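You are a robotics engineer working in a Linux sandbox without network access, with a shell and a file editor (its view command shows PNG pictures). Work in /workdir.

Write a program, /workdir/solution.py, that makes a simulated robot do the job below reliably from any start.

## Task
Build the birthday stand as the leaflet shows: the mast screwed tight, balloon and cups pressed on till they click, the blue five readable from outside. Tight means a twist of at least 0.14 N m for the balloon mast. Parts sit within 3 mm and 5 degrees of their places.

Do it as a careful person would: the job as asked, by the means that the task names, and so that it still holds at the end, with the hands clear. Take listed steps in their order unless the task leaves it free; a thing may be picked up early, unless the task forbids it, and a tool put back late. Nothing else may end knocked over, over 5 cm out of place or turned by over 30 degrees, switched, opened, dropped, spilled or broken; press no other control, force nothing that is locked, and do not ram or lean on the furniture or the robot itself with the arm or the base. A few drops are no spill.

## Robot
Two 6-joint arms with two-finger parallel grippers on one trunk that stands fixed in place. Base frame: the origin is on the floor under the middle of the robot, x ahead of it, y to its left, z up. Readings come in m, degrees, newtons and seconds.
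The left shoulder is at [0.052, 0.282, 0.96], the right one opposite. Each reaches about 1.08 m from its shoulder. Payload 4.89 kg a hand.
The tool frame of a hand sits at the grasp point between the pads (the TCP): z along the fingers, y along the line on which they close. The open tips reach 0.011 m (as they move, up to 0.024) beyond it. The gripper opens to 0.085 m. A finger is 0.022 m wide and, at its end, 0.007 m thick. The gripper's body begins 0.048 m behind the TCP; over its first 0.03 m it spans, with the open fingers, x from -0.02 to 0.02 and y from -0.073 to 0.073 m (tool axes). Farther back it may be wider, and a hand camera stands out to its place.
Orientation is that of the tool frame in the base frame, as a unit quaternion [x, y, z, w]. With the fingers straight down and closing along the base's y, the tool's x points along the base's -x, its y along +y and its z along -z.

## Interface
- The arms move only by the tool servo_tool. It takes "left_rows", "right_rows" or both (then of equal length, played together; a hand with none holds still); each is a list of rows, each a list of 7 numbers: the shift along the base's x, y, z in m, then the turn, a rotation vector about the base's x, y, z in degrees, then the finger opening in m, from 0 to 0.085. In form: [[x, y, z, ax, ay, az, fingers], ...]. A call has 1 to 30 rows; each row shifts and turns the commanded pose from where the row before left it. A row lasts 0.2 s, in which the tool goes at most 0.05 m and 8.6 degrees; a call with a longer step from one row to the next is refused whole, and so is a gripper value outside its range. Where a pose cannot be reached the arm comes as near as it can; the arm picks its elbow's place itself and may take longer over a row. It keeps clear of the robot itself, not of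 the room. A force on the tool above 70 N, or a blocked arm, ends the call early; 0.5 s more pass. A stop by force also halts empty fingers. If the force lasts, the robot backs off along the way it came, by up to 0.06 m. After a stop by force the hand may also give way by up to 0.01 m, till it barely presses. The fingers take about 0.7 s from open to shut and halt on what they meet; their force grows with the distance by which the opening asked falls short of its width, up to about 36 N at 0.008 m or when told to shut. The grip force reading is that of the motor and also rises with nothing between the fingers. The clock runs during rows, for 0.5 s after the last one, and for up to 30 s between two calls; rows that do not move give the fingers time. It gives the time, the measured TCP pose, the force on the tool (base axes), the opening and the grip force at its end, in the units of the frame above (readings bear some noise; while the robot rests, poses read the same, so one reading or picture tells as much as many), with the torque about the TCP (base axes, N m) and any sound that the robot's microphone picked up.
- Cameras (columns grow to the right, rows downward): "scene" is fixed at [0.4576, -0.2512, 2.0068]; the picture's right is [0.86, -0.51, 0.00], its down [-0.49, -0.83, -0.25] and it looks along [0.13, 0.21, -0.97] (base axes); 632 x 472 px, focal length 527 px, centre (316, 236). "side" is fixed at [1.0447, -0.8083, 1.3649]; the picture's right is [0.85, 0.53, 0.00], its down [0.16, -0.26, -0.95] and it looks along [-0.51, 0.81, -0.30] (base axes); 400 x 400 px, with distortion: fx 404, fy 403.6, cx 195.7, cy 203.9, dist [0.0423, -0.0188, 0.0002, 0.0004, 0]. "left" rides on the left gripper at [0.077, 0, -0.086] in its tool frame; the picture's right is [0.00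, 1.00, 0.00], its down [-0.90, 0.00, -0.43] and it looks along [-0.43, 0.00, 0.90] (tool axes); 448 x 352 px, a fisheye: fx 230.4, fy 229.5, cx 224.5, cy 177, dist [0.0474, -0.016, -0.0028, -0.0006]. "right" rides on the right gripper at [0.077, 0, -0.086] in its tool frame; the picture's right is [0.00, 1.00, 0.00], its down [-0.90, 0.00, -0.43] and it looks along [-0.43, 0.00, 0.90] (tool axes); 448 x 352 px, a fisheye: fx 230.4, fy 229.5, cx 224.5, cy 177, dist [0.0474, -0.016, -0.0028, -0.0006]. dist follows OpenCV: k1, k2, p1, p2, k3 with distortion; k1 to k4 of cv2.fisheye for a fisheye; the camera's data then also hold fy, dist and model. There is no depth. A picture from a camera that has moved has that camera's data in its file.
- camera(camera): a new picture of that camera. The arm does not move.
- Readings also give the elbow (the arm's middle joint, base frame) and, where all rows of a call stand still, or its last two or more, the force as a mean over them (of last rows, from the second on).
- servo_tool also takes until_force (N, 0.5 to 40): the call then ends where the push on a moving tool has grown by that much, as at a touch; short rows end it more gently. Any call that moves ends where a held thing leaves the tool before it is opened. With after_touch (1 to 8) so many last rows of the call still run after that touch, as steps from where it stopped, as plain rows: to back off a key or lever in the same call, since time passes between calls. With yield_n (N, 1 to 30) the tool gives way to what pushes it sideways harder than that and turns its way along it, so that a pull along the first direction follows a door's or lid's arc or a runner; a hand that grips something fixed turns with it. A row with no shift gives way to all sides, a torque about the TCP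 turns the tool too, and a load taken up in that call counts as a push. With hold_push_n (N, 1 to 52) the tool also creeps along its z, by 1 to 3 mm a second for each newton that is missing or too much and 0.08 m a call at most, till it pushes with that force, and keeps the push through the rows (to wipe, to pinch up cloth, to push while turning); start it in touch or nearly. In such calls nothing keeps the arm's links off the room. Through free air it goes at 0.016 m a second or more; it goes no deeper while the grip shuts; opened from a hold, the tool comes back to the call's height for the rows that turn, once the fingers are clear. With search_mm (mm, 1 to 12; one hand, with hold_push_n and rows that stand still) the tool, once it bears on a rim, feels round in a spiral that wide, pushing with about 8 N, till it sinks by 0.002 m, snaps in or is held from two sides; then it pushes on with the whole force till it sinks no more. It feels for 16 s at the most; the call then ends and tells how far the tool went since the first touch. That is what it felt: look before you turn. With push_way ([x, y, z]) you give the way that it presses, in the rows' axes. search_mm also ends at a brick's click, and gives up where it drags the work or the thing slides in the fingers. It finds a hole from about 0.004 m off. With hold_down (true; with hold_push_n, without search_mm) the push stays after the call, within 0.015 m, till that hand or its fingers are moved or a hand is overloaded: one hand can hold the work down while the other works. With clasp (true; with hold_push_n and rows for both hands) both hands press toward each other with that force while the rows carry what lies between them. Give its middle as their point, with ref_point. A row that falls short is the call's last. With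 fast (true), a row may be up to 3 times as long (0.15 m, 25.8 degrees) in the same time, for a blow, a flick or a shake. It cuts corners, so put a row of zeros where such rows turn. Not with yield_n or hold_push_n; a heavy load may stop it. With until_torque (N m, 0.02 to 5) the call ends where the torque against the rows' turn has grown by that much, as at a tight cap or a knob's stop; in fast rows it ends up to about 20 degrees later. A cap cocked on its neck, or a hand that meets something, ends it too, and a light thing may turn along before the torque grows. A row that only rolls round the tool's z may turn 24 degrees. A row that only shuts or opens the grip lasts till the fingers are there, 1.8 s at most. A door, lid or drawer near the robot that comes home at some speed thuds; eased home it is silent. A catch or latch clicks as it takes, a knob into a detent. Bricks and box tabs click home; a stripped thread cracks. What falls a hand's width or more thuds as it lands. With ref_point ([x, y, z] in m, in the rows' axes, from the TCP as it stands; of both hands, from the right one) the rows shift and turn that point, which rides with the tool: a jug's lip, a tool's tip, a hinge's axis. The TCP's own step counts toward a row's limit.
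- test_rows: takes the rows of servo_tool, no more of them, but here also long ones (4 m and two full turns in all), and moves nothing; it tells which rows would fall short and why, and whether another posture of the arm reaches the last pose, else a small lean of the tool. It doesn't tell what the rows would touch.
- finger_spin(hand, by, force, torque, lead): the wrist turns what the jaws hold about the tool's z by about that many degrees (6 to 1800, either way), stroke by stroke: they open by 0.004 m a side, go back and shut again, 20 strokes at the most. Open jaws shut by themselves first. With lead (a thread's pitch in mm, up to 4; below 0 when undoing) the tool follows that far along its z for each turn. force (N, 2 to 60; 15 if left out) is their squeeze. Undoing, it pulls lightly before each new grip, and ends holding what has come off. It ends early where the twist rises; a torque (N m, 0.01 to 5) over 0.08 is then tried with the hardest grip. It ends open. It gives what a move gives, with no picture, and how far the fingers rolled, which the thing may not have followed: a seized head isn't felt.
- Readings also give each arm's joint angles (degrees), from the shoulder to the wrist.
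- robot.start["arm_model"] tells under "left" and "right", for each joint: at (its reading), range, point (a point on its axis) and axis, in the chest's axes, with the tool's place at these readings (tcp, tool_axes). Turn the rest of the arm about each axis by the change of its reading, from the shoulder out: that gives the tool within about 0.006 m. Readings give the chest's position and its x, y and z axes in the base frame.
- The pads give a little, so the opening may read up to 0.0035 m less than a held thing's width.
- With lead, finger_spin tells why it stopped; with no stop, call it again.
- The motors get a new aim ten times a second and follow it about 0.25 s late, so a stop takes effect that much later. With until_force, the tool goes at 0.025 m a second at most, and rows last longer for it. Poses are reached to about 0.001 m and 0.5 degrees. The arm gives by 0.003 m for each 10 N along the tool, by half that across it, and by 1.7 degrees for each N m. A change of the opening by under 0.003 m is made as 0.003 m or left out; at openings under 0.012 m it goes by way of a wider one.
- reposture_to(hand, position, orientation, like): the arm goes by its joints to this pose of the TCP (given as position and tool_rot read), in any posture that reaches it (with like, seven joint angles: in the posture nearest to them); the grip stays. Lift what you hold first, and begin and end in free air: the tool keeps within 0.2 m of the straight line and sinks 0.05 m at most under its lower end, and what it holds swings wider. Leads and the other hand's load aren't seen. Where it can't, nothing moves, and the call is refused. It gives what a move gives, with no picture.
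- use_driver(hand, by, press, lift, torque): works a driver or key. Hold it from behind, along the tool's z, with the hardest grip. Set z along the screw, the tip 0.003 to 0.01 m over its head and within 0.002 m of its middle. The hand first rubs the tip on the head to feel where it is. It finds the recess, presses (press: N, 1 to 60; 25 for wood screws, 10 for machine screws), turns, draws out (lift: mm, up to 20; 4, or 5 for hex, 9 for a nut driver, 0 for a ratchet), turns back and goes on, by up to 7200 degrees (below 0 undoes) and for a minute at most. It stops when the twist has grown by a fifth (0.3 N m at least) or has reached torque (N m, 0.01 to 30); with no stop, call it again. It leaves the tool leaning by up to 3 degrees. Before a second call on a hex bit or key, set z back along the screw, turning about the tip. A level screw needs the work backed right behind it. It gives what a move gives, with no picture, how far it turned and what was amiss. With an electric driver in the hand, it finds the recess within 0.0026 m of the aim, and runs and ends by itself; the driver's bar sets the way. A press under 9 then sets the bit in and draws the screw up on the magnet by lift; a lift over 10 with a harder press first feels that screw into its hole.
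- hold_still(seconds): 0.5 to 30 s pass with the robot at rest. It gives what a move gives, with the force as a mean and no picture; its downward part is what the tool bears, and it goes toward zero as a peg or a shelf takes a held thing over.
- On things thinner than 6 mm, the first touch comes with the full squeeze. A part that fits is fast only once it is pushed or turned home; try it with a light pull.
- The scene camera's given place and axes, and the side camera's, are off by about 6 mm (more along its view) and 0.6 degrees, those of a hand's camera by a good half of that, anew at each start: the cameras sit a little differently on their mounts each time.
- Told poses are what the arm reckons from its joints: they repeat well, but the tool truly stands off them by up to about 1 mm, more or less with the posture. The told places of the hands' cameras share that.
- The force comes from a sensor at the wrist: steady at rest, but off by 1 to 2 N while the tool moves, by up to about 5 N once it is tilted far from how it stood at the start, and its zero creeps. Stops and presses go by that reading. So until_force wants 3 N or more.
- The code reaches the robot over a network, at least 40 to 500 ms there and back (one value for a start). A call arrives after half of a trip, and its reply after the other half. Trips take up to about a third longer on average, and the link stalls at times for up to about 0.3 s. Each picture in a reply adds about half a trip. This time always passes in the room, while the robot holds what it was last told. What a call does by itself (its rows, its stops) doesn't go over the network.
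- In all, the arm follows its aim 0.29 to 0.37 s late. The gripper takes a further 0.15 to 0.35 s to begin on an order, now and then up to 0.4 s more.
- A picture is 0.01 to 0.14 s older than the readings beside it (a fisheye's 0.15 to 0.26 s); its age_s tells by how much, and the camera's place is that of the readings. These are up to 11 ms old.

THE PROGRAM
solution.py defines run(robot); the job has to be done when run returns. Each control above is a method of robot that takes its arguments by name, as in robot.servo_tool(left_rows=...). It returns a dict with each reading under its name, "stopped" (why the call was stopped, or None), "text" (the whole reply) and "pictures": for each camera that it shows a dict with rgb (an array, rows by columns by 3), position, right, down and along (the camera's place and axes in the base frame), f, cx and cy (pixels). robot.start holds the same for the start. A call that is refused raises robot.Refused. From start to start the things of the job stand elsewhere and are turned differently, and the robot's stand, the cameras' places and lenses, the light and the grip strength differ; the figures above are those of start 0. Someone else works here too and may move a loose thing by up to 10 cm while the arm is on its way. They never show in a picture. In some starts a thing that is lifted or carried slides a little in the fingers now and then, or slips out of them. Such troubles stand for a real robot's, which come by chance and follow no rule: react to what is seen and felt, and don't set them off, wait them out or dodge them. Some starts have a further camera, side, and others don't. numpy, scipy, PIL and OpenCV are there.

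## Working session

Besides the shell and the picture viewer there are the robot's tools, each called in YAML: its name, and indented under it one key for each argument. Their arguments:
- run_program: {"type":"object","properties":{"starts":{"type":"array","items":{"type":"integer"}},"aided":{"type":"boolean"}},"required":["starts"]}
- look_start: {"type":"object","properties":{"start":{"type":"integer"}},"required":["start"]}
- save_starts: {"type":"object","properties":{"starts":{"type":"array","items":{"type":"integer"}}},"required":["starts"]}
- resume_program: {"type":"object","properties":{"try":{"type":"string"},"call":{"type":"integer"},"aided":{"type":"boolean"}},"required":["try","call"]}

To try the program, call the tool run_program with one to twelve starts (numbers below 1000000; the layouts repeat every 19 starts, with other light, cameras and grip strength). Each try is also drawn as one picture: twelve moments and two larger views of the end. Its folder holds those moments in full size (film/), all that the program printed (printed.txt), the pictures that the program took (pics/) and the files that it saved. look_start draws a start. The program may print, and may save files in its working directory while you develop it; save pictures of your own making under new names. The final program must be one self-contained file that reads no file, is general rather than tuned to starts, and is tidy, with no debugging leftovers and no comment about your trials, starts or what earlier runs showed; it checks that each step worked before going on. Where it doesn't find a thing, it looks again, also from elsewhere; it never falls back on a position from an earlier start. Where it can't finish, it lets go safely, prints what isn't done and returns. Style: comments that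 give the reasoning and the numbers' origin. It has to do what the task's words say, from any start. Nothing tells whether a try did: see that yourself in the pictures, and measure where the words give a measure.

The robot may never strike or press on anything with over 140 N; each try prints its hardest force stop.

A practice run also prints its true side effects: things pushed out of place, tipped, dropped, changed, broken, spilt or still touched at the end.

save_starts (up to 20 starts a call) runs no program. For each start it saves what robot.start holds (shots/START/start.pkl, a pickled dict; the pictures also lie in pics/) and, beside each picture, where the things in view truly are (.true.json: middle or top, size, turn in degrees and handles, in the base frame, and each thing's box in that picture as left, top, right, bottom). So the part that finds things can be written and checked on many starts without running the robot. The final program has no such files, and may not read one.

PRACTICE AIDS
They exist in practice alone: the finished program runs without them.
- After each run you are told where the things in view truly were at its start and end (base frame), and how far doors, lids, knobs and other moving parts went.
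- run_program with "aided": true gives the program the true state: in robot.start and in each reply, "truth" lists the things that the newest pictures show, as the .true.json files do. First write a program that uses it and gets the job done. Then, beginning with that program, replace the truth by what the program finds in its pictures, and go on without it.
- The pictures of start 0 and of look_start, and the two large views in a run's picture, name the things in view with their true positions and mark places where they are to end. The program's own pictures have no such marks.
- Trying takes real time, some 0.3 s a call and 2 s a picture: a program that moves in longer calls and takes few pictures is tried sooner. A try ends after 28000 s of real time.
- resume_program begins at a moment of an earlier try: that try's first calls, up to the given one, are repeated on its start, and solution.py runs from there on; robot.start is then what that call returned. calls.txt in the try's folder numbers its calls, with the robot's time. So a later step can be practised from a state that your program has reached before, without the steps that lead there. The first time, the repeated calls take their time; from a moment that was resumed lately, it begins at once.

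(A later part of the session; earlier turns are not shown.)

```bash
cd /workdir && cat src/i_eyes.py src/f_table.py
```

```text
# ---------------------------------------------------------------------------------------------
# Looking
# ---------------------------------------------------------------------------------------------

WORK_RADIUS = 0.55                          # parts are sought this far round the stand
CLOSE = 0.17                                # from this far a hand camera has about 1.4 pixels to the mm
FROM_ABOVE = looking_along(slanting(np.arange(0, 360, 30), 65))
# Roll and lean of the tool for calibrating: rolls show up a camera's sideways error, leans that along the tool.
CALIBRATION_TURNS = ((-110, -20), (-40, 20), (30, -20), (100, 20))


class Eyes:
    """Takes pictures and keeps the table's record, with the corrections found for each camera's told pose."""

    def __init__(self, arms, table):
        self.arms, self.table = arms, table
        self.trim = dict.fromkeys(('scene', *HANDS), np.eye(4))
        self.at_first = None                # the scene camera's picture before anything was touched

    def park(self, hands=HANDS):
        for hand in hands:
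            self.arms.travel(hand, PARKED, self.table)

    def move(self, hand, tool):
        self.arms.travel(hand, joints_for(hand, tool)[0], self.table)

    def look(self, camera, middle):
        """A picture of the table round a point, with the robot's own arms marked as hiding it."""
        if camera in HANDS:
            self.arms.rest(camera)          # the arm is 0.37 s late and a picture up to 0.26 s old
        view = View(self.arms.robot.camera(camera=camera)['pictures'][camera], self.trim[camera])
        for hand in HANDS:
            if hand == camera:
                view.cover([b.at(self.arms.tool(hand)).skin(15 * MM) for b in gripper_blocks(self.arms.width(hand))[:-1]])
            else:
                view.cover([b.at(STANDING, 2 * MM if camera in HANDS else 10 * MM).corners() for b in self.arms.blocks(hand)])
        view.read_colours(np.r_[middle[:2], self.table.level])
        return view

    def look_from(self, hand, point, distance, misfit=FROM_ABOVE, subject=None):
        arms = self.arms
        shape = Shape(hand, [arms.width(hand)] + ([] if arms.load[hand] else [WIDE_OPEN]), arms.load[hand])
        self.move(hand, viewpoint(self.table.beside(arms.blocks(OTHER[hand])), shape, point, distance, misfit, subject))
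        if not arms.load[hand] and arms.order[hand] < WIDE_OPEN:    # shut fingers hide the middle of the picture
            arms.set_fingers(hand, WIDE_OPEN)
        return self.look(hand, point)

    def look_across(self, hand, point, line, subject):
        """A close, slanting view of a point from either end of a level line, or from any side."""
        self.park([OTHER[hand]])
        sides = np.arange(0, 360, 30) if line is None else heading(line) + np.array([0, 180])
        return self.look_from(hand, point, CLOSE, looking_along(slanting(sides, 48)), subject)

    def witness(self, hand, point, line, subject=None):
        """A low view of what the other hand is doing at a point, past the fingers that close along a line."""
        sights = slanting(heading(line) + np.array([-30, 30, 150, 210]), 32)
        return self.look_from(hand, point, 0.24, looking_along(sights), subject)

    def align(self, view, near):
        """Shifts a view so that it has the stand where the record has it, as the two arms differ by a mm or two."""
        stand, quality = self.table.fit_stand(view, self.table.stand, near)
        if quality > LEAST_FIT:
            view.pose = self.table.stand @ inverse(stand) @ view.pose

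    def survey(self, wanted, sought=None):
        """Brings the record up to date from the scene camera, with both arms out of its way."""
        table = self.table
        self.park()
        # Before the stand is known, the search takes in all that both arms can reach.
        middle, half = (np.array([0.65, 0, 0]), 0.35) if table.stand is None else (origin(table.stand), 0.13)
        view = self.look('scene', middle)
        # The hand cameras place the stand better than this one, so it is only sought when it has moved.
        if table.stand is None or table.fit_stand(view, table.stand)[1] < LEAST_FIT:
            stand = table.find_stand(view, middle, half)
            if stand is not None:
                table.stand = stand
            elif table.stand is None:
                raise Setback('the stand is not to be seen')
        table.find_leaflet(view)
        if table.leaflet is None:
            raise Setback('the leaflet is not to be seen')
        table.note(table.spot(view, wanted, origin(table.stand), WORK_RADIUS, table.phantoms), wanted)
        self.at_first = self.at_first or view
        if len(table.of_kind(sought)) < wanted[sought]:     # it may have rolled away, or lean on something
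            changed = ramp(length(blur(view.log - self.at_first.log, 0.7)), 0.08, 0.2)
            view.relent(sought, changed)
            view.shown[sought.name] *= cv2.dilate(changed, np.ones((9, 9), np.uint8))
            table.note(table.spot(view, [sought], origin(table.stand), 1.6 * WORK_RADIUS, table.phantoms, 0.3), wanted)
        table.find_racks(view)

    def sweep(self, kind, wanted):
        """Goes over the table with the hand cameras until all parts of a kind are known."""
        for point in origin(self.table.stand) + np.r_[[[0, 0, 0]], circle(0.2, 6), circle(0.36, 10)]:
            hand = HANDS[int(point[1] < 0)]
            if len(self.table.of_kind(kind)) == wanted[kind]:
                return
            if gaps(point[None], 0, self.table.leaflet.blocks(), 0.05) > 0.03 and point[0] > FRONT_OF_ROBOT:
                self.park([OTHER[hand]])
                with contextlib.suppress(Setback):          # a spot that cannot be viewed is left out
                    view = self.look_from(hand, point, 0.3)
                    self.table.note(self.table.spot(view, wanted, point, 0.17, self.table.phantoms), wanted)
                    if len(self.table.of_kind(kind)) < wanted[kind]:
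                        view.relent(kind)
                        self.table.note(self.table.spot(view, [kind], point, 0.17, self.table.phantoms), wanted)

    def calibrate(self):
        """Finds the stand's true place and the errors of the hand cameras' mounts from views all round it."""
        table, shots = self.table, []
        for hand in HANDS:
            self.park([OTHER[hand]])
            outward = heading(origin(table.stand) - ARM_BASE[hand])
            for roll, lean in CALIBRATION_TURNS:
                like = turn('z', outward + roll) @ turn('y', lean) @ DOWN
                view = self.look_from(hand, origin(table.stand), 0.26, lambda tools, _: swing(tools, like) / 35)
                stand = table.find_stand(view, origin(table.stand), 0.06, np.arange(-24, 25, 8) * MM)
                if stand is not None:
                    sites = np.array([origin(hole.pose) for hole in HOLES])
                    pixels = view.project(carry(stand, sites))
                    shots.append((hand, view, sites[view.open_at(pixels)], pixels[view.open_at(pixels)]))
        if any(sum(shot[0] == hand for shot in shots) < 3 for hand in HANDS):
            raise Setback('the hand cameras lost sight of the stand')

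        def placed(x):
            return dict(zip(HANDS, map(nudge, (x[:6], x[6:12])))), table.stand @ nudge([*x[12:15], 0, 0, x[15]])

        def misses(x):
            trims, stand = placed(x)
            errors = [view.project(carry(view.pose @ inverse(view.told @ trims[hand]) @ stand, sites)) - pixels
                      for hand, view, sites, pixels in shots]
            return np.r_[np.concatenate(errors).ravel() / 0.4, x / sigmas]

        sigmas = np.array(([3.5 * MM] * 3 + [np.radians(0.4)] * 3) * 2 + [0.02] * 4)   # the mounts' stated scatter
        fit = least_squares(misses, np.zeros(16), x_scale=sigmas, loss='soft_l1')
        if np.percentile(np.abs(fit.fun), 90) > 3:
            raise Setback('the views of the stand disagree')
        trims, stand = placed(fit.x)
        self.trim.update(trims)
        table.set_level(origin(stand)[2] - STAND_HEIGHT)
        table.stand = stand
        # The scene camera is then shifted so that it has the stand in the same place.
        self.park()
        view = self.look('scene', origin(stand))
        from_afar = table.find_stand(view, origin(stand), 0.04)
        if from_afar is None:
            raise Setback('the stand has been moved')
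        self.trim['scene'] = inverse(view.told) @ pose(origin(stand - from_afar)) @ view.pose

    def refind_stand(self, hand):
        """Seeks the stand from further off, as after someone has moved it; gives the view that shows it."""
        for distance in (0.24, 0.34):
            view = self.look_from(hand, origin(self.table.stand), distance)
            if self.arms.load[hand]:
                view.cover(self.arms.load[hand].shape(self.arms.tool(hand)))
            stand = self.table.find_stand(view, origin(self.table.stand), 0.12)
            if stand is not None:
                self.table.stand = stand
                return view
        raise Setback('the stand is not where it was')

    def confirm(self, view, part, wanted):
        """Finds a part again in a close view, and gives it as seen there."""
        table = self.table
        table.loose.remove(part)
        if part.upset:
            view.relent(part.kind)
        found = table.spot(view, wanted, part.middle, 0.02 + part.kind.radius)
        if not any(new.kind is part.kind for new in found):     # it may lean, and then fits no way of resting well
            found += detect(view, part.kind, table.hidden(view, part.middle) | view.showing(table.leaflet.blocks()[0]),
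                            table.region(view, part.middle, part.kind.radius), table.ground, table.level, 3)[:1]
        table.note(found, wanted)
        found = [new for new in found if new.kind is part.kind and new in table.loose]
        if not found:
            table.phantoms.append(part)
            raise Setback(f'the {part.kind.name} is not where it was seen')
        return min(found, key=lambda new: length(new.middle - part.middle))

    def locate(self, views, part):
        """A loose part's pose from close views, in the first of which it has been found."""
        table = self.table
        table.loose.remove(part)
        hiddens = [table.hidden(view, part.middle) for view in views]
        for view in views if part.upset else ():
            view.relent(part.kind)

        def colour(guess):
            return np.mean([overlap(view, guess, hidden) for view, hidden in zip(views, hiddens)])

        # It may lean, or rest on something else than was thought: the first view only fixes the
        # line of sight that it lies on, and the others say where along that line it is.
        sight = views[0].sight(part.middle)
        other = max((part.moved(pose(d * sight)) for d in np.arange(-40, 41, 2) * MM), key=colour)
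        fits = [settle(views, part, hiddens, pose(part.middle), [2 * MM, 2 * MM, 0.5 * MM, 0.5, 0.5, 8]),
                settle(views, other, hiddens, pose(other.middle), [2 * MM, 2 * MM, 2 * MM, 7, 7, 8]),
                *tumble(views, other, hiddens)]
        self.debug = [(fit, colour(fit)) for fit in fits]
        # A fit with more freedom has to be plainly better; the more so for a cup, whose glints mislead.
        doubt = 0.07 if part.kind is CUP and not part.upset else 0.035
        merits = [np.sqrt(fit.score * colour(fit)) - less for fit, less in zip(fits, (0, doubt, *[doubt + 0.015] * 4))]
        fit = fits[np.argmax(merits)]
        if fit.score < LEAST_FIT:
            table.phantoms.append(part)
            raise Setback(f'the views of the {part.kind.name} disagree')
        table.loose.append(fit)
        return fit

    def measure_load(self, hand, views):
        """Finds how the load sits between the pads, which leave it free to slide and pivot along them."""
        load, tool = self.arms.load[hand], self.arms.tool(hand)
        part = load.moved(tool)
        hiddens = [self.table.hidden(view, part.middle) for view in views]
        about = tool @ pose((0, 0, fingertip(self.arms.width(hand)) - 6 * MM))
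        wobble = 2 if load.kind is BALLOON else 0.3         # flat pads square up all but a ball
        fit = likelier(settle(views, part, hiddens, about, [1.2 * MM, 0.3 * MM, 1.2 * MM, wobble, 1.5, wobble], 6),
                       settle(views, part, hiddens, about, [4 * MM, 0.3 * MM, 4 * MM, wobble, 6, wobble], 20))
        if fit.score > LEAST_FIT:
            self.arms.load[hand] = fit.moved(inverse(tool))

    def sight_seat(self, hand, goal):
        """Measures the stand and a part that hovers over its seat; tells whether the stand is where it was.

        The hand's own camera sees both along nearly one line, so that its errors cancel, but it cannot
        tell how far along that line the part has slid. The other hand's camera looks on from the side.
        """
        table, tool = self.table, self.arms.tool(hand)
        part, seat = self.arms.load[hand].moved(tool), origin(table.stand @ goal.pose)
        side = self.witness(OTHER[hand], carry(part.pose, 15 * MM * UP), tool[:3, 1])
        own = self.look(hand, origin(table.stand))
        table.loose.append(part)            # for the moment, as something that hides the stand
        in_place = table.track_stand(own, seat)
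        if in_place:
            self.align(side, seat)
        table.loose.remove(part)
        self.measure_load(hand, [own, side])
        return in_place

    def seen_home(self, views, goal):
        """Whether pictures show a part at its place rather than higher up, askew or not at all."""
        home = goal.moved(self.table.stand)
        hiddens = [self.table.without(goal).hidden(view, home.middle) for view in views]
        fit = likelier(settle(views, home, hiddens, home.pose, [0.6 * MM, 0.6 * MM, 0.6 * MM, 1, 1, 1], 4),
                       settle(views, home, hiddens, home.pose, [0.6 * MM, 0.6 * MM, 5 * MM, 3, 3, 2], 14))
        return (fit.score > LEAST_FIT and length(fit.middle - home.middle) < 3 * MM
                and angle(z_axis(fit.pose), UP) < 5)

    def inspect(self, hand, goal):
        """Looks at a part that a hand has just let go of, with both hands' cameras; tells whether it is home."""
        table = self.table
        own = self.look(hand, origin(table.stand))
        if not table.track_stand(own, origin(table.stand @ goal.pose)):
            own = self.refind_stand(hand)
        middle = goal.moved(table.stand).middle
        side = self.witness(OTHER[hand], middle, self.arms.tool(hand)[:3, 1], goal)
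        self.align(side, middle)
        return self.seen_home([own, side], goal)

    def seen_reversed(self, hand, goal):
        """Whether a mounted figure, seen face on, plainly shows its back to the outside."""
        table = self.table
        home = table.stand @ goal.pose
        view = self.look_across(hand, carry(home, goal.kind.middle), home[:3, 1], goal)
        table.track_stand(view, origin(home))
        hiddens = [table.without(goal).hidden(view, origin(home))]
        fits = [settle([view], Part(goal.kind, p), hiddens, p, [MM, MM, MM, 1, 1, 2], 6)
                for p in table.stand @ goal.pose @ turn('z', [0, 180])]
        return likelier(*fits) is fits[1]

# ---------------------------------------------------------------------------------------------
# What is known of the table
# ---------------------------------------------------------------------------------------------

LEAST_SCORE = 0.42                          # real parts overlap their outline by 0.5 to 0.9, stray patches by less
LEAST_FIT = 0.35                            # share of an outline that lies on edges when the fit is right
FRONT_OF_ROBOT = 0.26                       # nearer than this, pictures show the robot's own frame


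class Table:
    """The stand, the leaflet, the racks and the parts, as last seen."""

    def __init__(self, level):
        self.level = level
        self.stand = None                   # pose of the middle of its top
        self.leaflet = None
        self.racks = {}
        self.loose = []
        self.mounted = []                   # in the stand's frame
        self.others = []                    # further solids that a plan has to keep clear of
        self.phantoms = []                  # seen from afar, but not there on a closer look
        self.shunned = []                   # tool poses at which the present step has failed
        self.emptied = []                   # points from which parts were taken
        self.leeway = 0.0                   # so much of the room kept round loose things is waived in a tight spot

    def set_level(self, level):
        """Corrects the table's height. What was placed by the old one has to be seen anew."""
        self.leaflet.pose = pose((level - self.level) * UP) @ self.leaflet.pose
        self.level, self.racks, self.loose = level, {}, []

    def ground(self, kind, p):
        """The height on which a part at about this pose rests, and how deep that is in a rack's hole."""
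        middle = carry(p, kind.middle)
        if kind.grips and self.on_stand(middle):
            return self.level + STAND_HEIGHT, 0.0
        if kind.grips and any(rack.blocks()[0].distance(np.r_[middle[:2], self.level + 0.01]) < 0
                              for rack in self.racks.values()):
            sunk = RACK_HOLE if p[2, 2] > 0.9 else 0.0
            return self.level + RACK_HEIGHT - sunk, sunk
        return self.level, 0.0

    def without(self, *parts):
        """The same record, short of some loose or mounted parts."""
        rest = copy.copy(self)
        rest.loose, rest.mounted = ([p for p in group if p not in parts] for group in (self.loose, self.mounted))
        return rest

    def beside(self, blocks):
        """The same record with some more solids in it."""
        more = copy.copy(self)
        more.others = blocks
        return more

    def of_kind(self, kind):
        return [part for part in self.loose if part.kind is kind]

    def on_stand(self, point):
        return length((point - origin(self.stand))[:2]) < STAND_RADIUS

    def inland(self, points):
        """How far points lie inside the area that is sure to be table, because things stood all round it."""
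        marks = ([block.corners() for block in self.boards()] + [carry(self.leaflet.pose, [[-0.2, 0, 0], [0.2, 0, 0]])]
                 + [point[None] for point in self.emptied])
        edges = ConvexHull(np.concatenate(marks)[:, :2]).equations
        return -(points[..., :2] @ edges[:, :2].T + edges[:, 2]).max(-1)

    def parts(self):
        """Loose and mounted parts in the base frame."""
        return self.loose + [part.moved(self.stand) for part in self.mounted]

    def boards(self):
        """The flat things that parts stand in, over which the fingertips have to work closely."""
        return ([drum(STAND_RADIUS / MM, -STAND_HEIGHT / MM, 0).at(self.stand)]
                + [block for rack in self.racks.values() for block in rack.blocks()])

    def obstacles(self):
        """All else to keep clear of. What only the scene camera has placed is given more room."""
        return ([drum(4, 0, 12).at(self.stand)] + self.leaflet.blocks(pad=6 * MM - self.leeway) + self.others
                + [block for part in self.loose for block in part.blocks(pad=2 * MM - self.leeway)]
                + [block for part in self.mounted for block in part.blocks(self.stand)])

    def hidden(self, view, point):
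        """The pixels in which something nearer may hide a thing at the point."""
        eye = origin(view.pose)
        canvas = view.hidden.copy()
        for part in self.parts():
            if length(part.middle - eye) < length(point - eye):
                view.cover(part.shape(), canvas)
        for board in self.boards():         # a thing beside a board is partly hidden from across it
            foot = np.r_[point[:2], board.corners()[:, 2].min() + 2 * MM]
            if board.distance(foot) > 0 > board.distance(np.linspace(foot, eye, 60)).min():
                canvas |= view.showing(board)
        return cv2.dilate(canvas, np.ones((3, 3), np.uint8))

    def region(self, view, middle, radius):
        """The pixels that show the table within a radius of a point."""
        rows, columns = np.indices(view.size)[:, ::2, ::2]
        spots = view.on_level(np.stack([columns, rows], -1), self.level + 0.02)
        inside = (length(spots[..., :2] - middle[:2]) < radius) & (spots[..., 0] > FRONT_OF_ROBOT)
        return cv2.resize(inside.astype(np.uint8), view.size[::-1], interpolation=cv2.INTER_NEAREST) > 0

    def fit_stand(self, view, stand, near=None, level=True):
        """Fits the stand by its empty holes and its parts, those near a point counting most.

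        Gives its pose and how well the edges agree. To a camera that is not yet calibrated it need
        not seem level, nor at its height.
        """
        taken = [origin(part.pose)[:2] for part in self.mounted]
        sightings = []
        for mark in ([hole for hole in HOLES if all(length(origin(hole.pose)[:2] - spot) > 0.01 for spot in taken)]
                     + [part for part in self.mounted if part.kind is not CANDLE]):
            middle, rest = carry(stand, mark.middle), self.without(mark)
            rest.stand = stand
            weight = 1.0 if near is None else 0.25 + 2 * np.exp(-length(middle - near) / 0.04)
            sightings.append(Sighting(view, mark, rest.hidden(view, middle), weight))
        free = 1e-4 if level else 1.0
        step, quality = fit_edges(sightings, lambda step: [stand @ nudge(step)] * len(sightings),
                                  np.array([2, 2, 5 * free, 15 * free, 15 * free, 15]) * 1e-3, 7)
        return stand @ nudge(step), quality

    def track_stand(self, view, near=None):
        """Corrects the stand's pose if the picture shows it about where it was; tells whether it does."""
        stand, quality = self.fit_stand(view, self.stand, near)
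        if quality > LEAST_FIT:
            self.stand = stand
        return quality > LEAST_FIT

    def find_stand(self, view, middle, half, heights=(0,)):
        """The stand's pose, sought afresh within `half` of a point and at these offsets in height, or None."""
        guesses = [guess_stand(view, np.r_[middle[:2], self.level + STAND_HEIGHT + h], half) for h in heights]
        fits = [self.fit_stand(view, guess, level=len(heights) == 1) for guess in guesses if guess is not None]
        stand, quality = max(fits, key=lambda fit: fit[1], default=(None, 0.0))
        return stand if quality > LEAST_FIT else None

    def find_leaflet(self, view):
        """Finds the leaflet: about where it was, or else afresh."""
        fit = self.leaflet and slide(view, self.leaflet, view.hidden, 10)
        if fit and fit.score > 0.5:
            self.leaflet = fit
            return
        region = self.region(view, origin(self.stand), 0.6)
        fits = []
        for patch in detect(view, LEAFLET, view.hidden, region, self.ground, self.level, 2):
            # Glare beside it can pull the overlap askew, so its edges choose among the headings.
            for facing in heading(patch.middle - origin(self.stand)) - 90 + np.arange(-60, 61, 10):
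                guess = match(view, view.shown['leaflet'], view.hidden, LEAFLET, [turn('z', facing)],
                              patch.middle, 0.15, self.ground)
                if guess.score > 0.55:
                    fits.append(slide(view, guess, view.hidden, 20))
        self.leaflet = max((fit for fit in fits if fit.score > 0.35), key=lambda fit: fit.score, default=self.leaflet)

    def find_racks(self, view):
        """Seeks each rack under the parts that come in it, or where it last was."""
        hidden = view.cover([piece for part in self.parts() for piece in part.pieces()], view.hidden.copy())
        for kind, tenants in zip(RACKS, ((CANDLE,), (STAR, HEART))):
            seeds = [part.middle for part in self.loose if part.kind in tenants]
            seeds = [self.racks[kind].middle] if kind in self.racks else [np.median(seeds, axis=0)] if seeds else []
            for seed in seeds:
                rough = match_any_way(view, view.shown['rack'], hidden, kind, seed, self.ground)
                if rough.score > 0.55:
                    self.racks[kind] = slide(view, rough, hidden, 4)

    def spot(self, view, kinds, middle, radius, phantoms=(), least=LEAST_SCORE):
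        """The loose parts of some kinds in a region of a picture, the surest first."""
        known = [part.moved(self.stand) for part in self.mounted] + [part for part in self.loose if part.kind not in kinds]
        known = cv2.dilate(view.cover([piece for part in known for piece in part.pieces()], view.hidden.copy()),
                           np.ones((5, 5), np.uint8))
        # The leaflet has the parts printed on it, so it counts as hiding them. But then a strip of its
        # edge would pass for a half hidden mast, so for that it counts as plainly being something else.
        sheet, spared = (view.showing(block) for block in self.leaflet.blocks(pad=2 * MM))
        view = copy.copy(view)
        view.shown = view.shown | {'mast': view.shown['mast'] * ((sheet | spared) == 0)}
        region = self.region(view, middle, radius)
        rivals = []
        for kind in kinds:
            hidden = known if kind is MAST else known | sheet
            for rough in detect(view, kind, hidden, region, self.ground, self.level, 10):
                if rough.score > 0.3:       # a real part has both the colour and the edges; glare has no edges
                    fit = slide(view, rough, hidden, 3)
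                    doubts = sum(other.kind is kind and length(other.middle - fit.middle) < 25 * MM
                                 for other in phantoms)
                    rivals.append(replace(fit, score=np.sqrt(rough.score * fit.score) * 0.6 ** doubts))
        found, claimed = [], np.zeros(view.size, np.uint8)
        for part in sorted(rivals, key=lambda part: -part.score):      # kinds of like colour: the better fit wins
            own = view.cover(part.pieces(), np.zeros(view.size, np.uint8))
            if part.score > least and (own & claimed).sum() < 0.5 * own.sum():
                found.append(part)
                claimed |= own
        return found

    def note(self, found, wanted):
        """Takes in newly seen parts. Those seen earlier stay until more of their kind are known than there are."""
        earlier = [old for old in self.loose if all(length((old.middle - new.middle)[:2]) > 20 * MM for new in found)]
        self.loose = [part for kind, count in wanted.items()
                      for part in [part for part in found + earlier if part.kind is kind][:count]]
```

```bash
cd /workdir && sed -n '975,1000p' runs/031_start71/calls.txt | cut -c1-260; cat replay.py | head -80
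```

```text
975 2426.4 s servo_tool
976 2427.6 s servo_tool
977 2428.8 s servo_tool
978 2430.7 s servo_tool
979 2431.9 s servo_tool
980 2432.2 s camera
981 2433.6 s servo_tool
982 2433.8 s camera
983 2435.6 s servo_tool
984 2436.8 s servo_tool
985 2440.2 s servo_tool
986 2441.2 s servo_tool
987 2454.1 s servo_tool
988 2455.3 s servo_tool
989 2456.5 s servo_tool
990 2459.6 s servo_tool
991 2463.0 s servo_tool
992 2466.3 s servo_tool
993 2469.6 s servo_tool
994 2472.8 s servo_tool
995 2476.1 s servo_tool
996 2479.4 s servo_tool
997 2482.7 s servo_tool
998 2485.7 s servo_tool
999 2488.7 s servo_tool
1000 2491.9 s servo_tool
from data import *
KINDS={k.name:k for k in (MAST,BALLOON,CUP,CANDLE,STAR,HEART,FIVE,LEAFLET)}
def P(p): return None if p is None else Part(KINDS[p[0]],p[1].copy(),*p[2:])
class Stub:
    Refused=Exception
    def __init__(s,reading,pic=None): s.start=reading; s.pic=pic
    def camera(s,camera): return dict(pictures={camera:s.pic})
    def servo_tool(s,**k): return dict(s.start,stopped=None)
def eyes_at(rec):
    st=rec['state']; a=Arms(Stub(st['reading'],rec.get('pic'))); t=Table(st['level']); t.stand=st['stand']; t.leaflet=P(st['leaflet'])
    t.racks={RACKS[i]:Part(RACKS[i],p) for i,p in st['racks'].items()}; t.loose=[P(p) for p in st['loose']]; t.mounted=[P(p) for p in st['mounted']]
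    t.emptied=st.get('emptied',[]); a.load={h:P(p) for h,p in st['load'].items()}; e=Eyes(a,t); e.trim=dict(st['trim']); return e
def load(run): return pickle.load(open(glob.glob(f'/workdir/runs/{run}*/log.pkl')[0],'rb'))
def view_of(L,i):
    v=eyes_at(L[i]).look(*L[i]['args'][:2]); v.truth=L[i]['truth']; return v
def args_of(L,rec,e):
    def dec(x):
        if isinstance(x,list): return [dec(y) for y in x]
        if isinstance(x,tuple) and x[0]=='view': return view_of(L,x[1])
        if isinstance(x,tuple) and x[0]=='part':
            p=P(x[1]); return next((q for q in e.table.loose+e.table.mounted if q.kind is p.kind and np.allclose(q.pose,p.pose)),p)
        return collections.Counter(g.kind for g in leaflet_steps())-collections.Counter(g.kind for g in e.table.mounted) if x is None else x
    return [dec(x) for x in rec['args']]
def panel(v,part,size=300,name=None,grow=1.4):
    half=grow*part.kind.radius*v.scale(part.middle); a=crop(v,part.middle,half,size,[part])
    import copy; w=copy.copy(v); w.rgb=evid(v,[name or part.kind.name])[...,::-1].astype(np.float32); return [a,crop(w,part.middle,half,size,[part])]
def truth_err(v,part):
    c=[t for t in v.truth if NAMES.get(t['name'])==part.kind.name]
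    if not c: return None
    mid=carry(part.pose,(part.kind.skin.min(0)+part.kind.skin.max(0))/2*[0,0,1]); t=min(c,key=lambda t:length(np.array(t['centre'])-mid))
    return (mid-t['centre'])*1000,float(angle(z_axis(part.pose),UP))-t['tilt'],(float(heading(part.pose[:3,0]))-t['yaw']+180)%360-180
```

View /workdir/runs/031_start71/film.png

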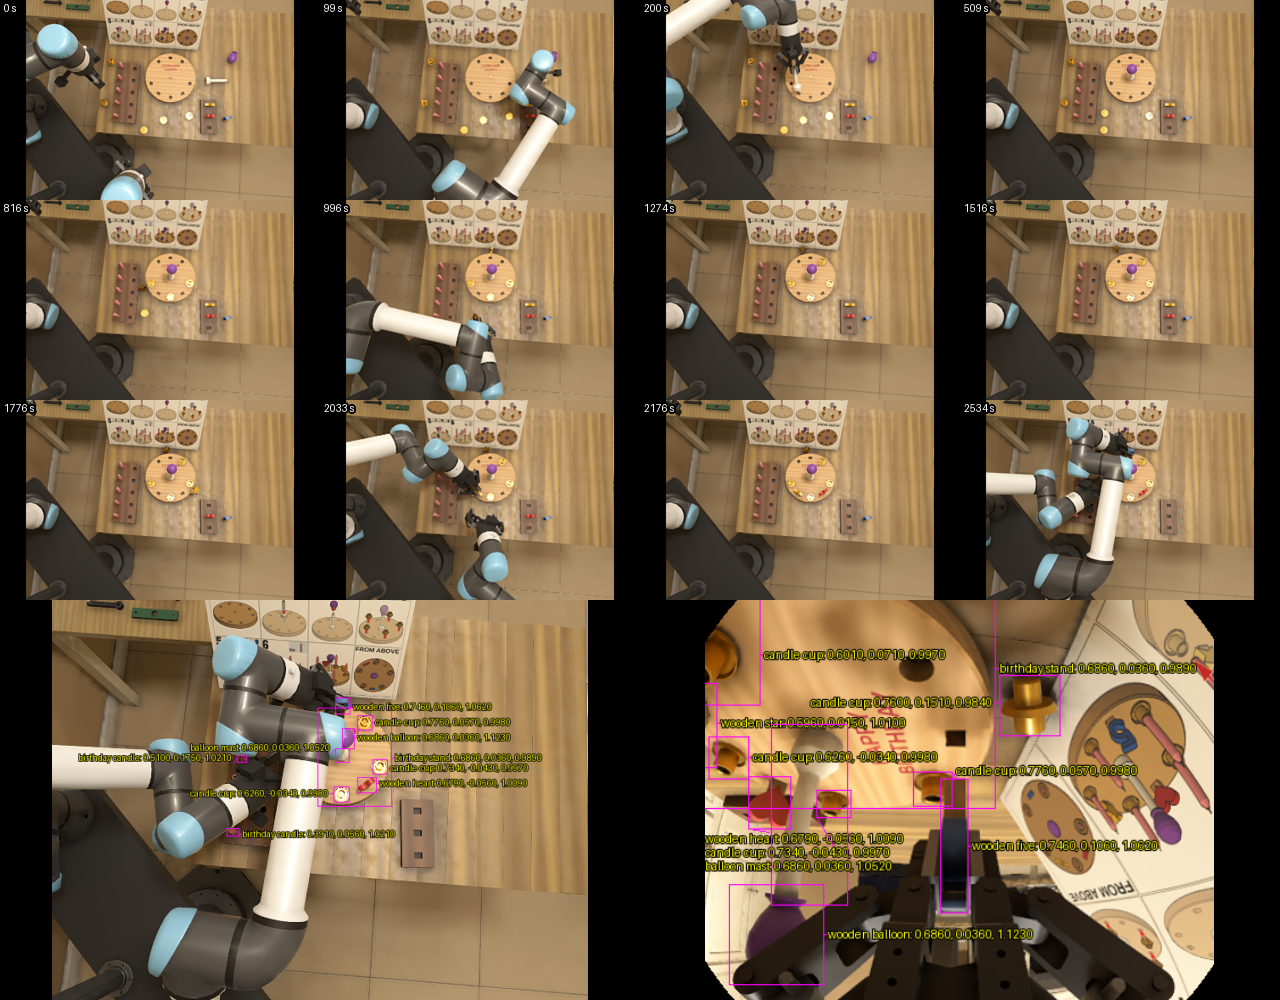

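```bash
cd /workdir && cat exp/dbg.py; grep -n "#98[0-9]\|#97[0-9]" runs/031_start71/dbg.txt | cut -c1-250
```

```text
# ---- development harness (not part of the program) ----
import pickle as _pk, time as _tm, traceback as _tb
np.set_printoptions(precision=4, suppress=True, linewidth=160)
_LOG = []
_KINDS = {k.name: k for k in (MAST, BALLOON, CUP, CANDLE, STAR, HEART, FIVE)}
_NM = {'birthday stand': 'stand', 'birthday candle': 'candle', 'wooden five': 'five', 'wooden heart': 'heart', 'wooden star': 'star', 'candle cup': 'cup', 'balloon mast': 'mast', 'wooden balloon': 'balloon'}
class _Spy:
    def __init__(s, robot):
        s.r, s.start, s.Refused, s.n, s.truth, s.npic, s.t = robot, robot.start, robot.Refused, 0, [], 0, 0
    def __getattr__(s, name):
        def f(**k):
            r = getattr(s.r, name)(**k); s.n += 1
            if name == 'camera':
                s.truth = r.get('truth', []); s.pic = r['pictures'][k['camera']]
            else:
                s.t = r['t']; h = k.get('hand') or ('left' if 'left_rows' in k else 'right')
                opts = {a: b for a, b in k.items() if not a.endswith('rows') and a != 'push_way'}
                if opts or r['stopped'] or r.get('heard'):
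                    print(f'   #{s.n} t{r["t"]:.0f} {h[0]} {opts} p{np.array(r[h + "_position"])} F{r[h + "_force"]} w{r[h + "_gripper_width"]}', r.get('heard', ''), (r['stopped'] or '').split(': ', 1)[-1][:60], r.get('fingers rolled', ''))
            return r
        return f
def _P(p): return None if p is None else (p.kind.name, p.pose.copy(), p.score, p.sunk)
def _state(e):
    t = e.table
    return dict(level=t.level, stand=None if t.stand is None else t.stand.copy(), leaflet=_P(t.leaflet), racks={RACKS.index(k): v.pose for k, v in t.racks.items()},
                emptied=list(t.emptied), loose=[_P(p) for p in t.loose], mounted=[_P(p) for p in t.mounted], trim=dict(e.trim), reading={k: v for k, v in e.arms.reading.items() if k not in ('pictures', 'text', 'truth')},
                load={h: _P(p) for h, p in e.arms.load.items()})
def _near(spy, part):
    c = [t for t in spy.truth if _NM.get(t['name']) == part.kind.name]
    if not c: return ''
    mid = carry(part.pose, (part.kind.skin.min(0) + part.kind.skin.max(0)) / 2 * [0, 0, 1])
    t = min(c, key=lambda t: length(np.array(t['centre']) - mid))
    return f"err {np.round((mid - t['centre']) * 1000, 1)} tilt {angle(z_axis(part.pose), UP):.1f}/{t.get('tilt', 0)} yaw {heading(part.pose[:3, 0]):.0f}/{t['yaw']}"
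def _wrap(cls, name, after):
    old = getattr(cls, name)
    def new(self, *a, **k):
        e = self if cls is Eyes else self.eyes
        enc = lambda x: ('view', x.index) if isinstance(x, View) else ('part', _P(x)) if isinstance(x, Part) else [enc(y) for y in x] if isinstance(x, list) else None if isinstance(x, (dict, Kind, Option)) else x
        rec = dict(what=name, n=e.arms.robot.n, state=_state(e), args=[enc(x) for x in a]); _LOG.append(rec)
        r = old(self, *a, **k); rec['ok'] = True
        after(self, r, rec, e.arms.robot, *a); return r
    setattr(cls, name, new)
def _look(e, v, rec, spy, *a):
    v.index = len(_LOG) - 1; rec.update(pic=spy.pic, truth=spy.truth)
def _stand_err(e, spy):
    t = [t for t in spy.truth if 'stand' in t['name']]
    return f"stand {np.round((origin(e.table.stand)[:2] - t[0]['centre'][:2]) * 1000, 1)} {heading(e.table.stand[:3, 0]) - t[0]['yaw']:.1f}" if t else ''
_wrap(Eyes, 'look', _look)
_wrap(Eyes, 'survey', lambda e, r, rec, spy, *a: print(f'#{spy.n} t{spy.t:.0f} survey', ' '.join(f'{p.kind.name[:3]}{p.score * 100:.0f}' for p in e.table.loose), len(e.table.racks), _stand_err(e, spy)))
_wrap(Eyes, 'calibrate', lambda e, r, rec, spy: print('calibrated', e.table.level, _stand_err(e, spy), {h: np.round(origin(t) * 1000, 1) for h, t in e.trim.items()}))
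_wrap(Eyes, 'confirm', lambda e, r, rec, spy, *a: print(f' #{spy.n} confirm {r.kind.name} {r.score:.2f}', _near(spy, r)))
_wrap(Eyes, 'locate', lambda e, r, rec, spy, *a: print(f' #{spy.n} locate {r.score:.2f}', _near(spy, r)))
def _ml(e, r, rec, spy, hand, *a):
    p = Part(e.arms.load[hand].kind, e.arms.tool(hand) @ e.arms.load[hand].pose); d = inverse(rec['state']['load'][hand][1]) @ e.arms.load[hand].pose
    print(f' #{spy.n} in {hand} moved {np.round(origin(d) * 1000, 1)} {swing(d, STANDING):.1f}', _near(spy, p))
_wrap(Eyes, 'measure_load', _ml)
_wrap(Eyes, 'seen_home', lambda e, r, rec, spy, v, g: print(f' #{spy.n} seen_home {r}', _near(spy, Part(g.kind, e.table.stand @ g.pose)), _stand_err(e, spy)))
_wrap(Builder, 'aim', lambda b, r, rec, spy, *a: print(f' #{spy.n} aimed tilt {tilt(r):.0f}', _stand_err(b.eyes, spy)))
_wrap(Eyes, 'seen_reversed', lambda e, r, rec, spy, h, g: print(f' #{spy.n} reversed {r}', _near(spy, Part(g.kind, e.table.stand @ g.pose))))
_wrap(Builder, 'press_on', lambda b, r, rec, spy, g, s: print(f' #{spy.n} PRESSED {g.kind.name} off {r * 1000:.1f}'))
_wrap(Builder, 'mount', lambda b, r, rec, spy, g: print(f'MOUNTED {g.kind.name} felt {b.felt_home}'))
_bearing = Arms.bearing
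def _b(a, h):
    r = _bearing(a, h); print(f'   bearing {r}'); return r
Arms.bearing = _b
_run = run
_print, _lines = print, []
def print(*a):
    s = ' '.join(map(str, a)).replace('the force on the tool changed by as much as was asked; the c', 'TOUCH').replace('it sank and bears again, or is held from two sides; the comm', 'SANK'); _lines.append(s)
def run(robot):
    t0 = _tm.time()
    try:
        _run(_Spy(robot))
    except Exception:
        _print(_tb.format_exc()[-700:])
    _pk.dump(_LOG, open('log.pkl', 'wb')); open('dbg.txt', 'w').write('\n'.join(_lines) + '\n')
    _print(sum(s.startswith('Trying') for s in _lines), 'retries;', _lines[-1][:150], '; real', round(_tm.time() - t0))
252: #982 in right moved [0.4 0.7 0.8] 0.3 err [-0.7 -0.7 -0.1] tilt 0.5/1 yaw 139/139.0
253: #982 aimed tilt 40 stand [ 0.  -0.8] 0.2
254:   #985 t2440 r {'until_force': 4} p[0.7366 0.1145 1.0478] F[0.8, -2.0, -1.3] w0.0122   
255:   #986 t2441 r {'hold_push_n': 8} p[0.7366 0.1145 1.0478] F[0.6, -2.2, -1.1] w0.0122   
256:   #987 t2454 r {'hold_push_n': 8, 'search_mm': 3.5} p[0.7366 0.1145 1.0478] F[0.5, -2.1, -1.4] w0.0122   
```

```bash
cd /workdir && cat src/b_robot_model.py src/a_geometry.py
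```

```text
# ---------------------------------------------------------------------------------------------
# The robot's shape and joints
# ---------------------------------------------------------------------------------------------

HANDS = ('left', 'right')
OTHER = {'left': 'right', 'right': 'left'}
MIRROR = {'left': -1.0, 'right': 1.0}
WIDE_OPEN = 85 * MM
DOWN = turn('y', 180)                       # fingers down, closing along the base's y

# Link lengths, as read from the joint axes in robot.start['arm_model'].
ARM_BASE = {'left': np.array([0.06, 0.42, 0.96]), 'right': np.array([0.06, -0.42, 0.96])}
UPPER_ARM, FOREARM, SIDE_STEP, WRIST_LINK, HAND_LINK = 0.425, 0.392, 0.134, 0.1, 0.242
# Joint limits for planning: inside the real ones, off the stretched elbow and the straight wrist,
# and with the elbow kept in front of the wall behind the robot.
JOINT_LOW = np.array([-35, -22, 10, -58, 20, -170])
JOINT_HIGH = np.array([95, 75, 150, 200, 160, 170])

# Hand camera in the tool frame (x right, y down, z along the view), from the robot's description.
HAND_CAMERA = pose((0.077, 0, -0.086)) @ turn('y', -25.5) @ turn('z', 90)


def joints_for(hand, tool):
    """Elbow-up joint angles for tool poses, and by how many degrees they keep inside the limits."""
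    side, z, x = MIRROR[hand], z_axis(tool), tool[..., :3, 0]
    wrist = origin(tool) - HAND_LINK * z - ARM_BASE[hand]
    spread = np.hypot(wrist[..., 0], wrist[..., 1])
    swing = np.arctan2(wrist[..., 1], wrist[..., 0]) - side * np.arcsin(np.minimum(SIDE_STEP / spread, 1))
    outward = np.stack([np.cos(swing), np.sin(swing), 0 * swing], -1)
    across = np.cross(UP, outward)
    link = unit(np.cross(z, across))
    forearm_end = wrist - WRIST_LINK * link
    far, high = dot(forearm_end, outward), forearm_end[..., 2]
    elbow = np.arccos(np.clip((far ** 2 + high ** 2 - UPPER_ARM ** 2 - FOREARM ** 2)
                              / (2 * UPPER_ARM * FOREARM), -1, 1))
    shoulder = np.arctan2(far, high) - np.arctan2(FOREARM * np.sin(elbow), UPPER_ARM + FOREARM * np.cos(elbow))
    bend = shoulder + elbow - np.arctan2(-link[..., 2], dot(link, outward))
    lean = np.arccos(np.clip(side * dot(z, across), -1, 1))
    roll = np.arctan2(-side * dot(np.cross(link, x), z), -dot(link, x))
    q = np.degrees(np.stack([side * swing, shoulder, elbow, bend, lean, roll], -1))
    return q, np.minimum(q - JOINT_LOW, JOINT_HIGH - q).min(-1)


def arm_at(hand, q):
    """The tool pose at joint angles q, and the arm as rods (start, end, radius)."""
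    side, q = MIRROR[hand], np.radians(q)
    swing, shoulder, elbow, bend, lean, roll = np.moveaxis(q, -1, 0)[..., None]
    outward = np.cos(swing) * np.array([1, 0, 0]) + side * np.sin(swing) * np.array([0, 1, 0])
    inward = side * np.cross(UP, outward)
    knee = ARM_BASE[hand] + UPPER_ARM * (np.sin(shoulder) * outward + np.cos(shoulder) * UP)
    end = knee + FOREARM * (np.sin(shoulder + elbow) * outward + np.cos(shoulder + elbow) * UP)
    dip = shoulder + elbow - bend
    link = np.cos(dip) * outward - np.sin(dip) * UP
    z = -np.sin(lean) * (np.sin(dip) * outward + np.cos(dip) * UP) + np.cos(lean) * inward
    x = -np.cos(roll) * link - side * np.sin(roll) * np.cross(z, link)
    bent = end + SIDE_STEP * inward
    wrist = bent + WRIST_LINK * link
    rods = [((ARM_BASE[hand] + knee) / 2 + SIDE_STEP * inward, knee + SIDE_STEP * inward, 0.065),
            (knee + 0.15 * inward, knee, 0.068), (knee, end, 0.052), (end - 0.02 * inward, bent, 0.05),
            (bent - 0.025 * link, wrist, 0.05), (wrist - 0.025 * z, wrist + 0.1 * z, 0.05)]
    return pose(wrist + HAND_LINK * z, np.stack([x, np.cross(z, x), z], -1)), rods


def fingertip(opening):
    """How far the tips reach beyond the TCP: they swing on 57 mm links, from 11 mm (open) to 25 mm."""
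    sine = (opening / 2 - 5 * MM) / (57.2 * MM)
    return 11 * MM + 57.2 * MM * (np.sqrt(1 - sine ** 2) - 0.755)


def gripper_blocks(opening):
    """The gripper in the tool frame, measured in pictures: the two pads first, then the rest."""
    inner, tip = opening / 2 / MM, fingertip(opening) / MM
    finger = [((-11, inner, tip - 37.5), (11, inner + 7.5, tip)),
              ((-9, inner + 7, tip - 37.5), (9, inner + 14, tip - 19)),
              ((-18, inner + 3, tip - 52), (18, inner + 33, tip - 36)),
              ((-19, 8, -72), (19, min(inner + 46, 75), tip - 52))]
    blocks = [box(np.multiply(low, (1, s, 1)), np.multiply(high, (1, s, 1))) for low, high in finger for s in (1, -1)]
    return blocks + [box((-20, -68, -95), (20, 68, -65)), box((-31, -38, -100), (31, 38, -48)), drum(40, -145, -100),
                     box((-57, -18, -121), (-31, 18, -82)), box((31, -22, -125), (100, 22, -80))]


@functools.cache
def gripper_points(opening):
    """Points on the gripper with the room that each is given: none at the pads, 3 mm elsewhere."""
    blocks = gripper_blocks(opening)
    fine = np.concatenate([b.skin(8 * MM) for b in blocks[:2]])
    coarse = np.concatenate([b.skin(19 * MM) for b in blocks[2:]])
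    coarse = coarse[gaps(coarse[:, None], 0, blocks) > -MM]
    return np.r_[fine, coarse], np.r_[np.zeros(len(fine)), np.full(len(coarse), 3 * MM)]

"""Builds the birthday stand: mast, balloon, five cups, star, heart and five, five candles.

Every step is the same loop: survey the table from above, look at the part from close by, grip it
(by way of the other hand if no one grip serves for both taking and placing), measure how it sits
in the fingers and where its seat is, feel it home, and check the result.

Lengths are metres and angles degrees. A pose is a 4 x 4 matrix; most helpers take stacks of them.
"""
import collections
import contextlib
import copy
import functools
import heapq
import itertools
from dataclasses import dataclass, replace

import cv2
import numpy as np
from scipy import ndimage
from scipy.optimize import least_squares
from scipy.spatial import ConvexHull
from scipy.spatial.transform import Rotation

MM = 0.001
UP = np.array([0.0, 0.0, 1.0])


class Setback(Exception):
    """An attempt went wrong in a way that looking again and retrying may cure."""


# ---------------------------------------------------------------------------------------------
# Poses and solids
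# ---------------------------------------------------------------------------------------------

def length(v):
    return np.linalg.norm(v, axis=-1)


def unit(v):
    return v / np.maximum(length(v), 1e-12)[..., None]


def dot(a, b):
    return (a * b).sum(-1)


def ramp(value, none, full):
    """0 where the value is at `none` or short of it, 1 at `full` or beyond."""
    return np.clip((value - none) / (full - none), 0, 1)


def pose(position=(0, 0, 0), axes=np.eye(3)):
    position, axes = np.asarray(position, float), np.asarray(axes, float)
    result = np.zeros(np.broadcast_shapes(position.shape[:-1], axes.shape[:-2]) + (4, 4))
    result[..., :3, :3], result[..., :3, 3], result[..., 3, 3] = axes, position, 1
    return result


def turn(axis, degrees):
    """Rotation about 'x', 'y' or 'z'."""
    vector = np.radians(degrees)[..., None] * np.eye(3)['xyz'.index(axis)]
    axes = Rotation.from_rotvec(vector.reshape(-1, 3)).as_matrix()
    return pose(axes=axes.reshape(vector.shape + (3,)))


def nudge(step):
    """The pose for a shift (step[:3]) and a rotation vector in radians (step[3:])."""
    return pose(step[:3], Rotation.from_rotvec(step[3:]).as_matrix())


def inverse(p):
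    axes = np.swapaxes(p[..., :3, :3], -1, -2)
    return pose(-(axes @ p[..., :3, 3:])[..., 0], axes)


def carry(p, points):
    """Points given in the frame of a pose, in the frame that the pose is given in."""
    points = np.asarray(points, float)
    if points.ndim == 1:
        return p[..., :3, :3] @ points + p[..., :3, 3]
    return points @ np.swapaxes(p[..., :3, :3], -1, -2) + p[..., None, :3, 3]


def origin(p):
    return p[..., :3, 3]


def z_axis(p):
    return p[..., :3, 2]


def angle(a, b):
    return np.degrees(np.arccos(np.clip(dot(unit(a), unit(b)), -1, 1)))


def swing(a, b):
    """The angle of the turn that takes one pose's axes to the other's."""
    return np.degrees(np.arccos(np.clip(((a[..., :3, :3] * b[..., :3, :3]).sum((-1, -2)) - 1) / 2, -1, 1)))


def heading(v):
    return np.degrees(np.arctan2(v[..., 1], v[..., 0]))


def along(start, direction):
    """A pose at start whose z axis has the given direction."""
    return pose(start) @ turn('z', heading(direction)) @ turn('y', angle(direction, UP))


def circle(radius, count, z=0.0):
    a = np.linspace(0, 2 * np.pi, count, endpoint=False)
    return np.c_[radius * np.cos(a), radius * np.sin(a), np.full(count, z)]


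@dataclass
class Block:
    """A box, or a cylinder along z, in the frame `place`, grown on all sides by `pad`."""
    place: np.ndarray
    half: np.ndarray
    round: bool = False
    pad: float = 0.0

    def at(self, p, pad=0.0):
        return Block(p @ self.place, self.half, self.round, self.pad + pad)

    def distance(self, points):
        local = np.abs((points - origin(self.place)) @ self.place[:3, :3])
        if self.round:
            local[..., 0], local[..., 1] = np.hypot(local[..., 0], local[..., 1]), 0
        excess = local - self.half
        return length(np.maximum(excess, 0)) + np.minimum(excess.max(-1), 0) - self.pad

    def corners(self):
        half = self.half + self.pad
        if self.round:
            return carry(self.place, np.r_[circle(half[0], 16, -half[2]), circle(half[0], 16, half[2])])
        return carry(self.place, np.array(list(itertools.product((-1, 1), repeat=3))) * half)

    def skin(self, spacing):
        """Points all over the surface, for testing this block against others."""
        ticks = [np.linspace(-1, 1, int(np.ceil(2 * h / spacing)) + 1) for h in self.half]
        grid = np.array(list(itertools.product(*ticks)))
        grid = grid[np.abs(grid).max(1) > 0.999]
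        if self.round:
            grid[:, :2] = unit(grid[:, :2]) * np.abs(grid[:, :2]).max(1, keepdims=True)
        return carry(self.place, grid * self.half)


def box(low, high, scale=MM):
    low, high = np.array(low) * scale, np.array(high) * scale
    return Block(pose((low + high) / 2), np.abs(high - low) / 2)


def drum(radius, bottom, top):
    """Cylinder on the z axis, from sizes in mm."""
    return Block(pose((0, 0, (bottom + top) / 2 * MM)), np.array([radius, radius, (top - bottom) / 2]) * MM, True)


def rod(a, b, radius):
    return Block(along((a + b) / 2, b - a), np.array([0, 0, length(b - a) / 2]), pad=radius)


def gaps(points, pads, blocks, enough=0.03):
    """For each row of padded points, the least distance to the blocks, counted up to `enough`."""
    flat, pads = points.reshape(-1, 3), np.broadcast_to(pads, points.shape[:-1]).ravel()
    least = np.full(len(flat), enough)
    x, y, z = flat.T.copy()
    for block in blocks:
        reach = np.abs(block.place[:3, :3]) @ block.half + block.pad + enough
        mid = origin(block.place)
        near = np.flatnonzero(np.abs(z - mid[2]) < reach[2] + pads)
        near = near[(np.abs(x[near] - mid[0]) < reach[0] + pads[near])
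                    & (np.abs(y[near] - mid[1]) < reach[1] + pads[near])]
        if len(near):
            least[near] = np.minimum(least[near], block.distance(flat[near]) - pads[near])
    return least.reshape(points.shape[:-1]).min(-1)
```

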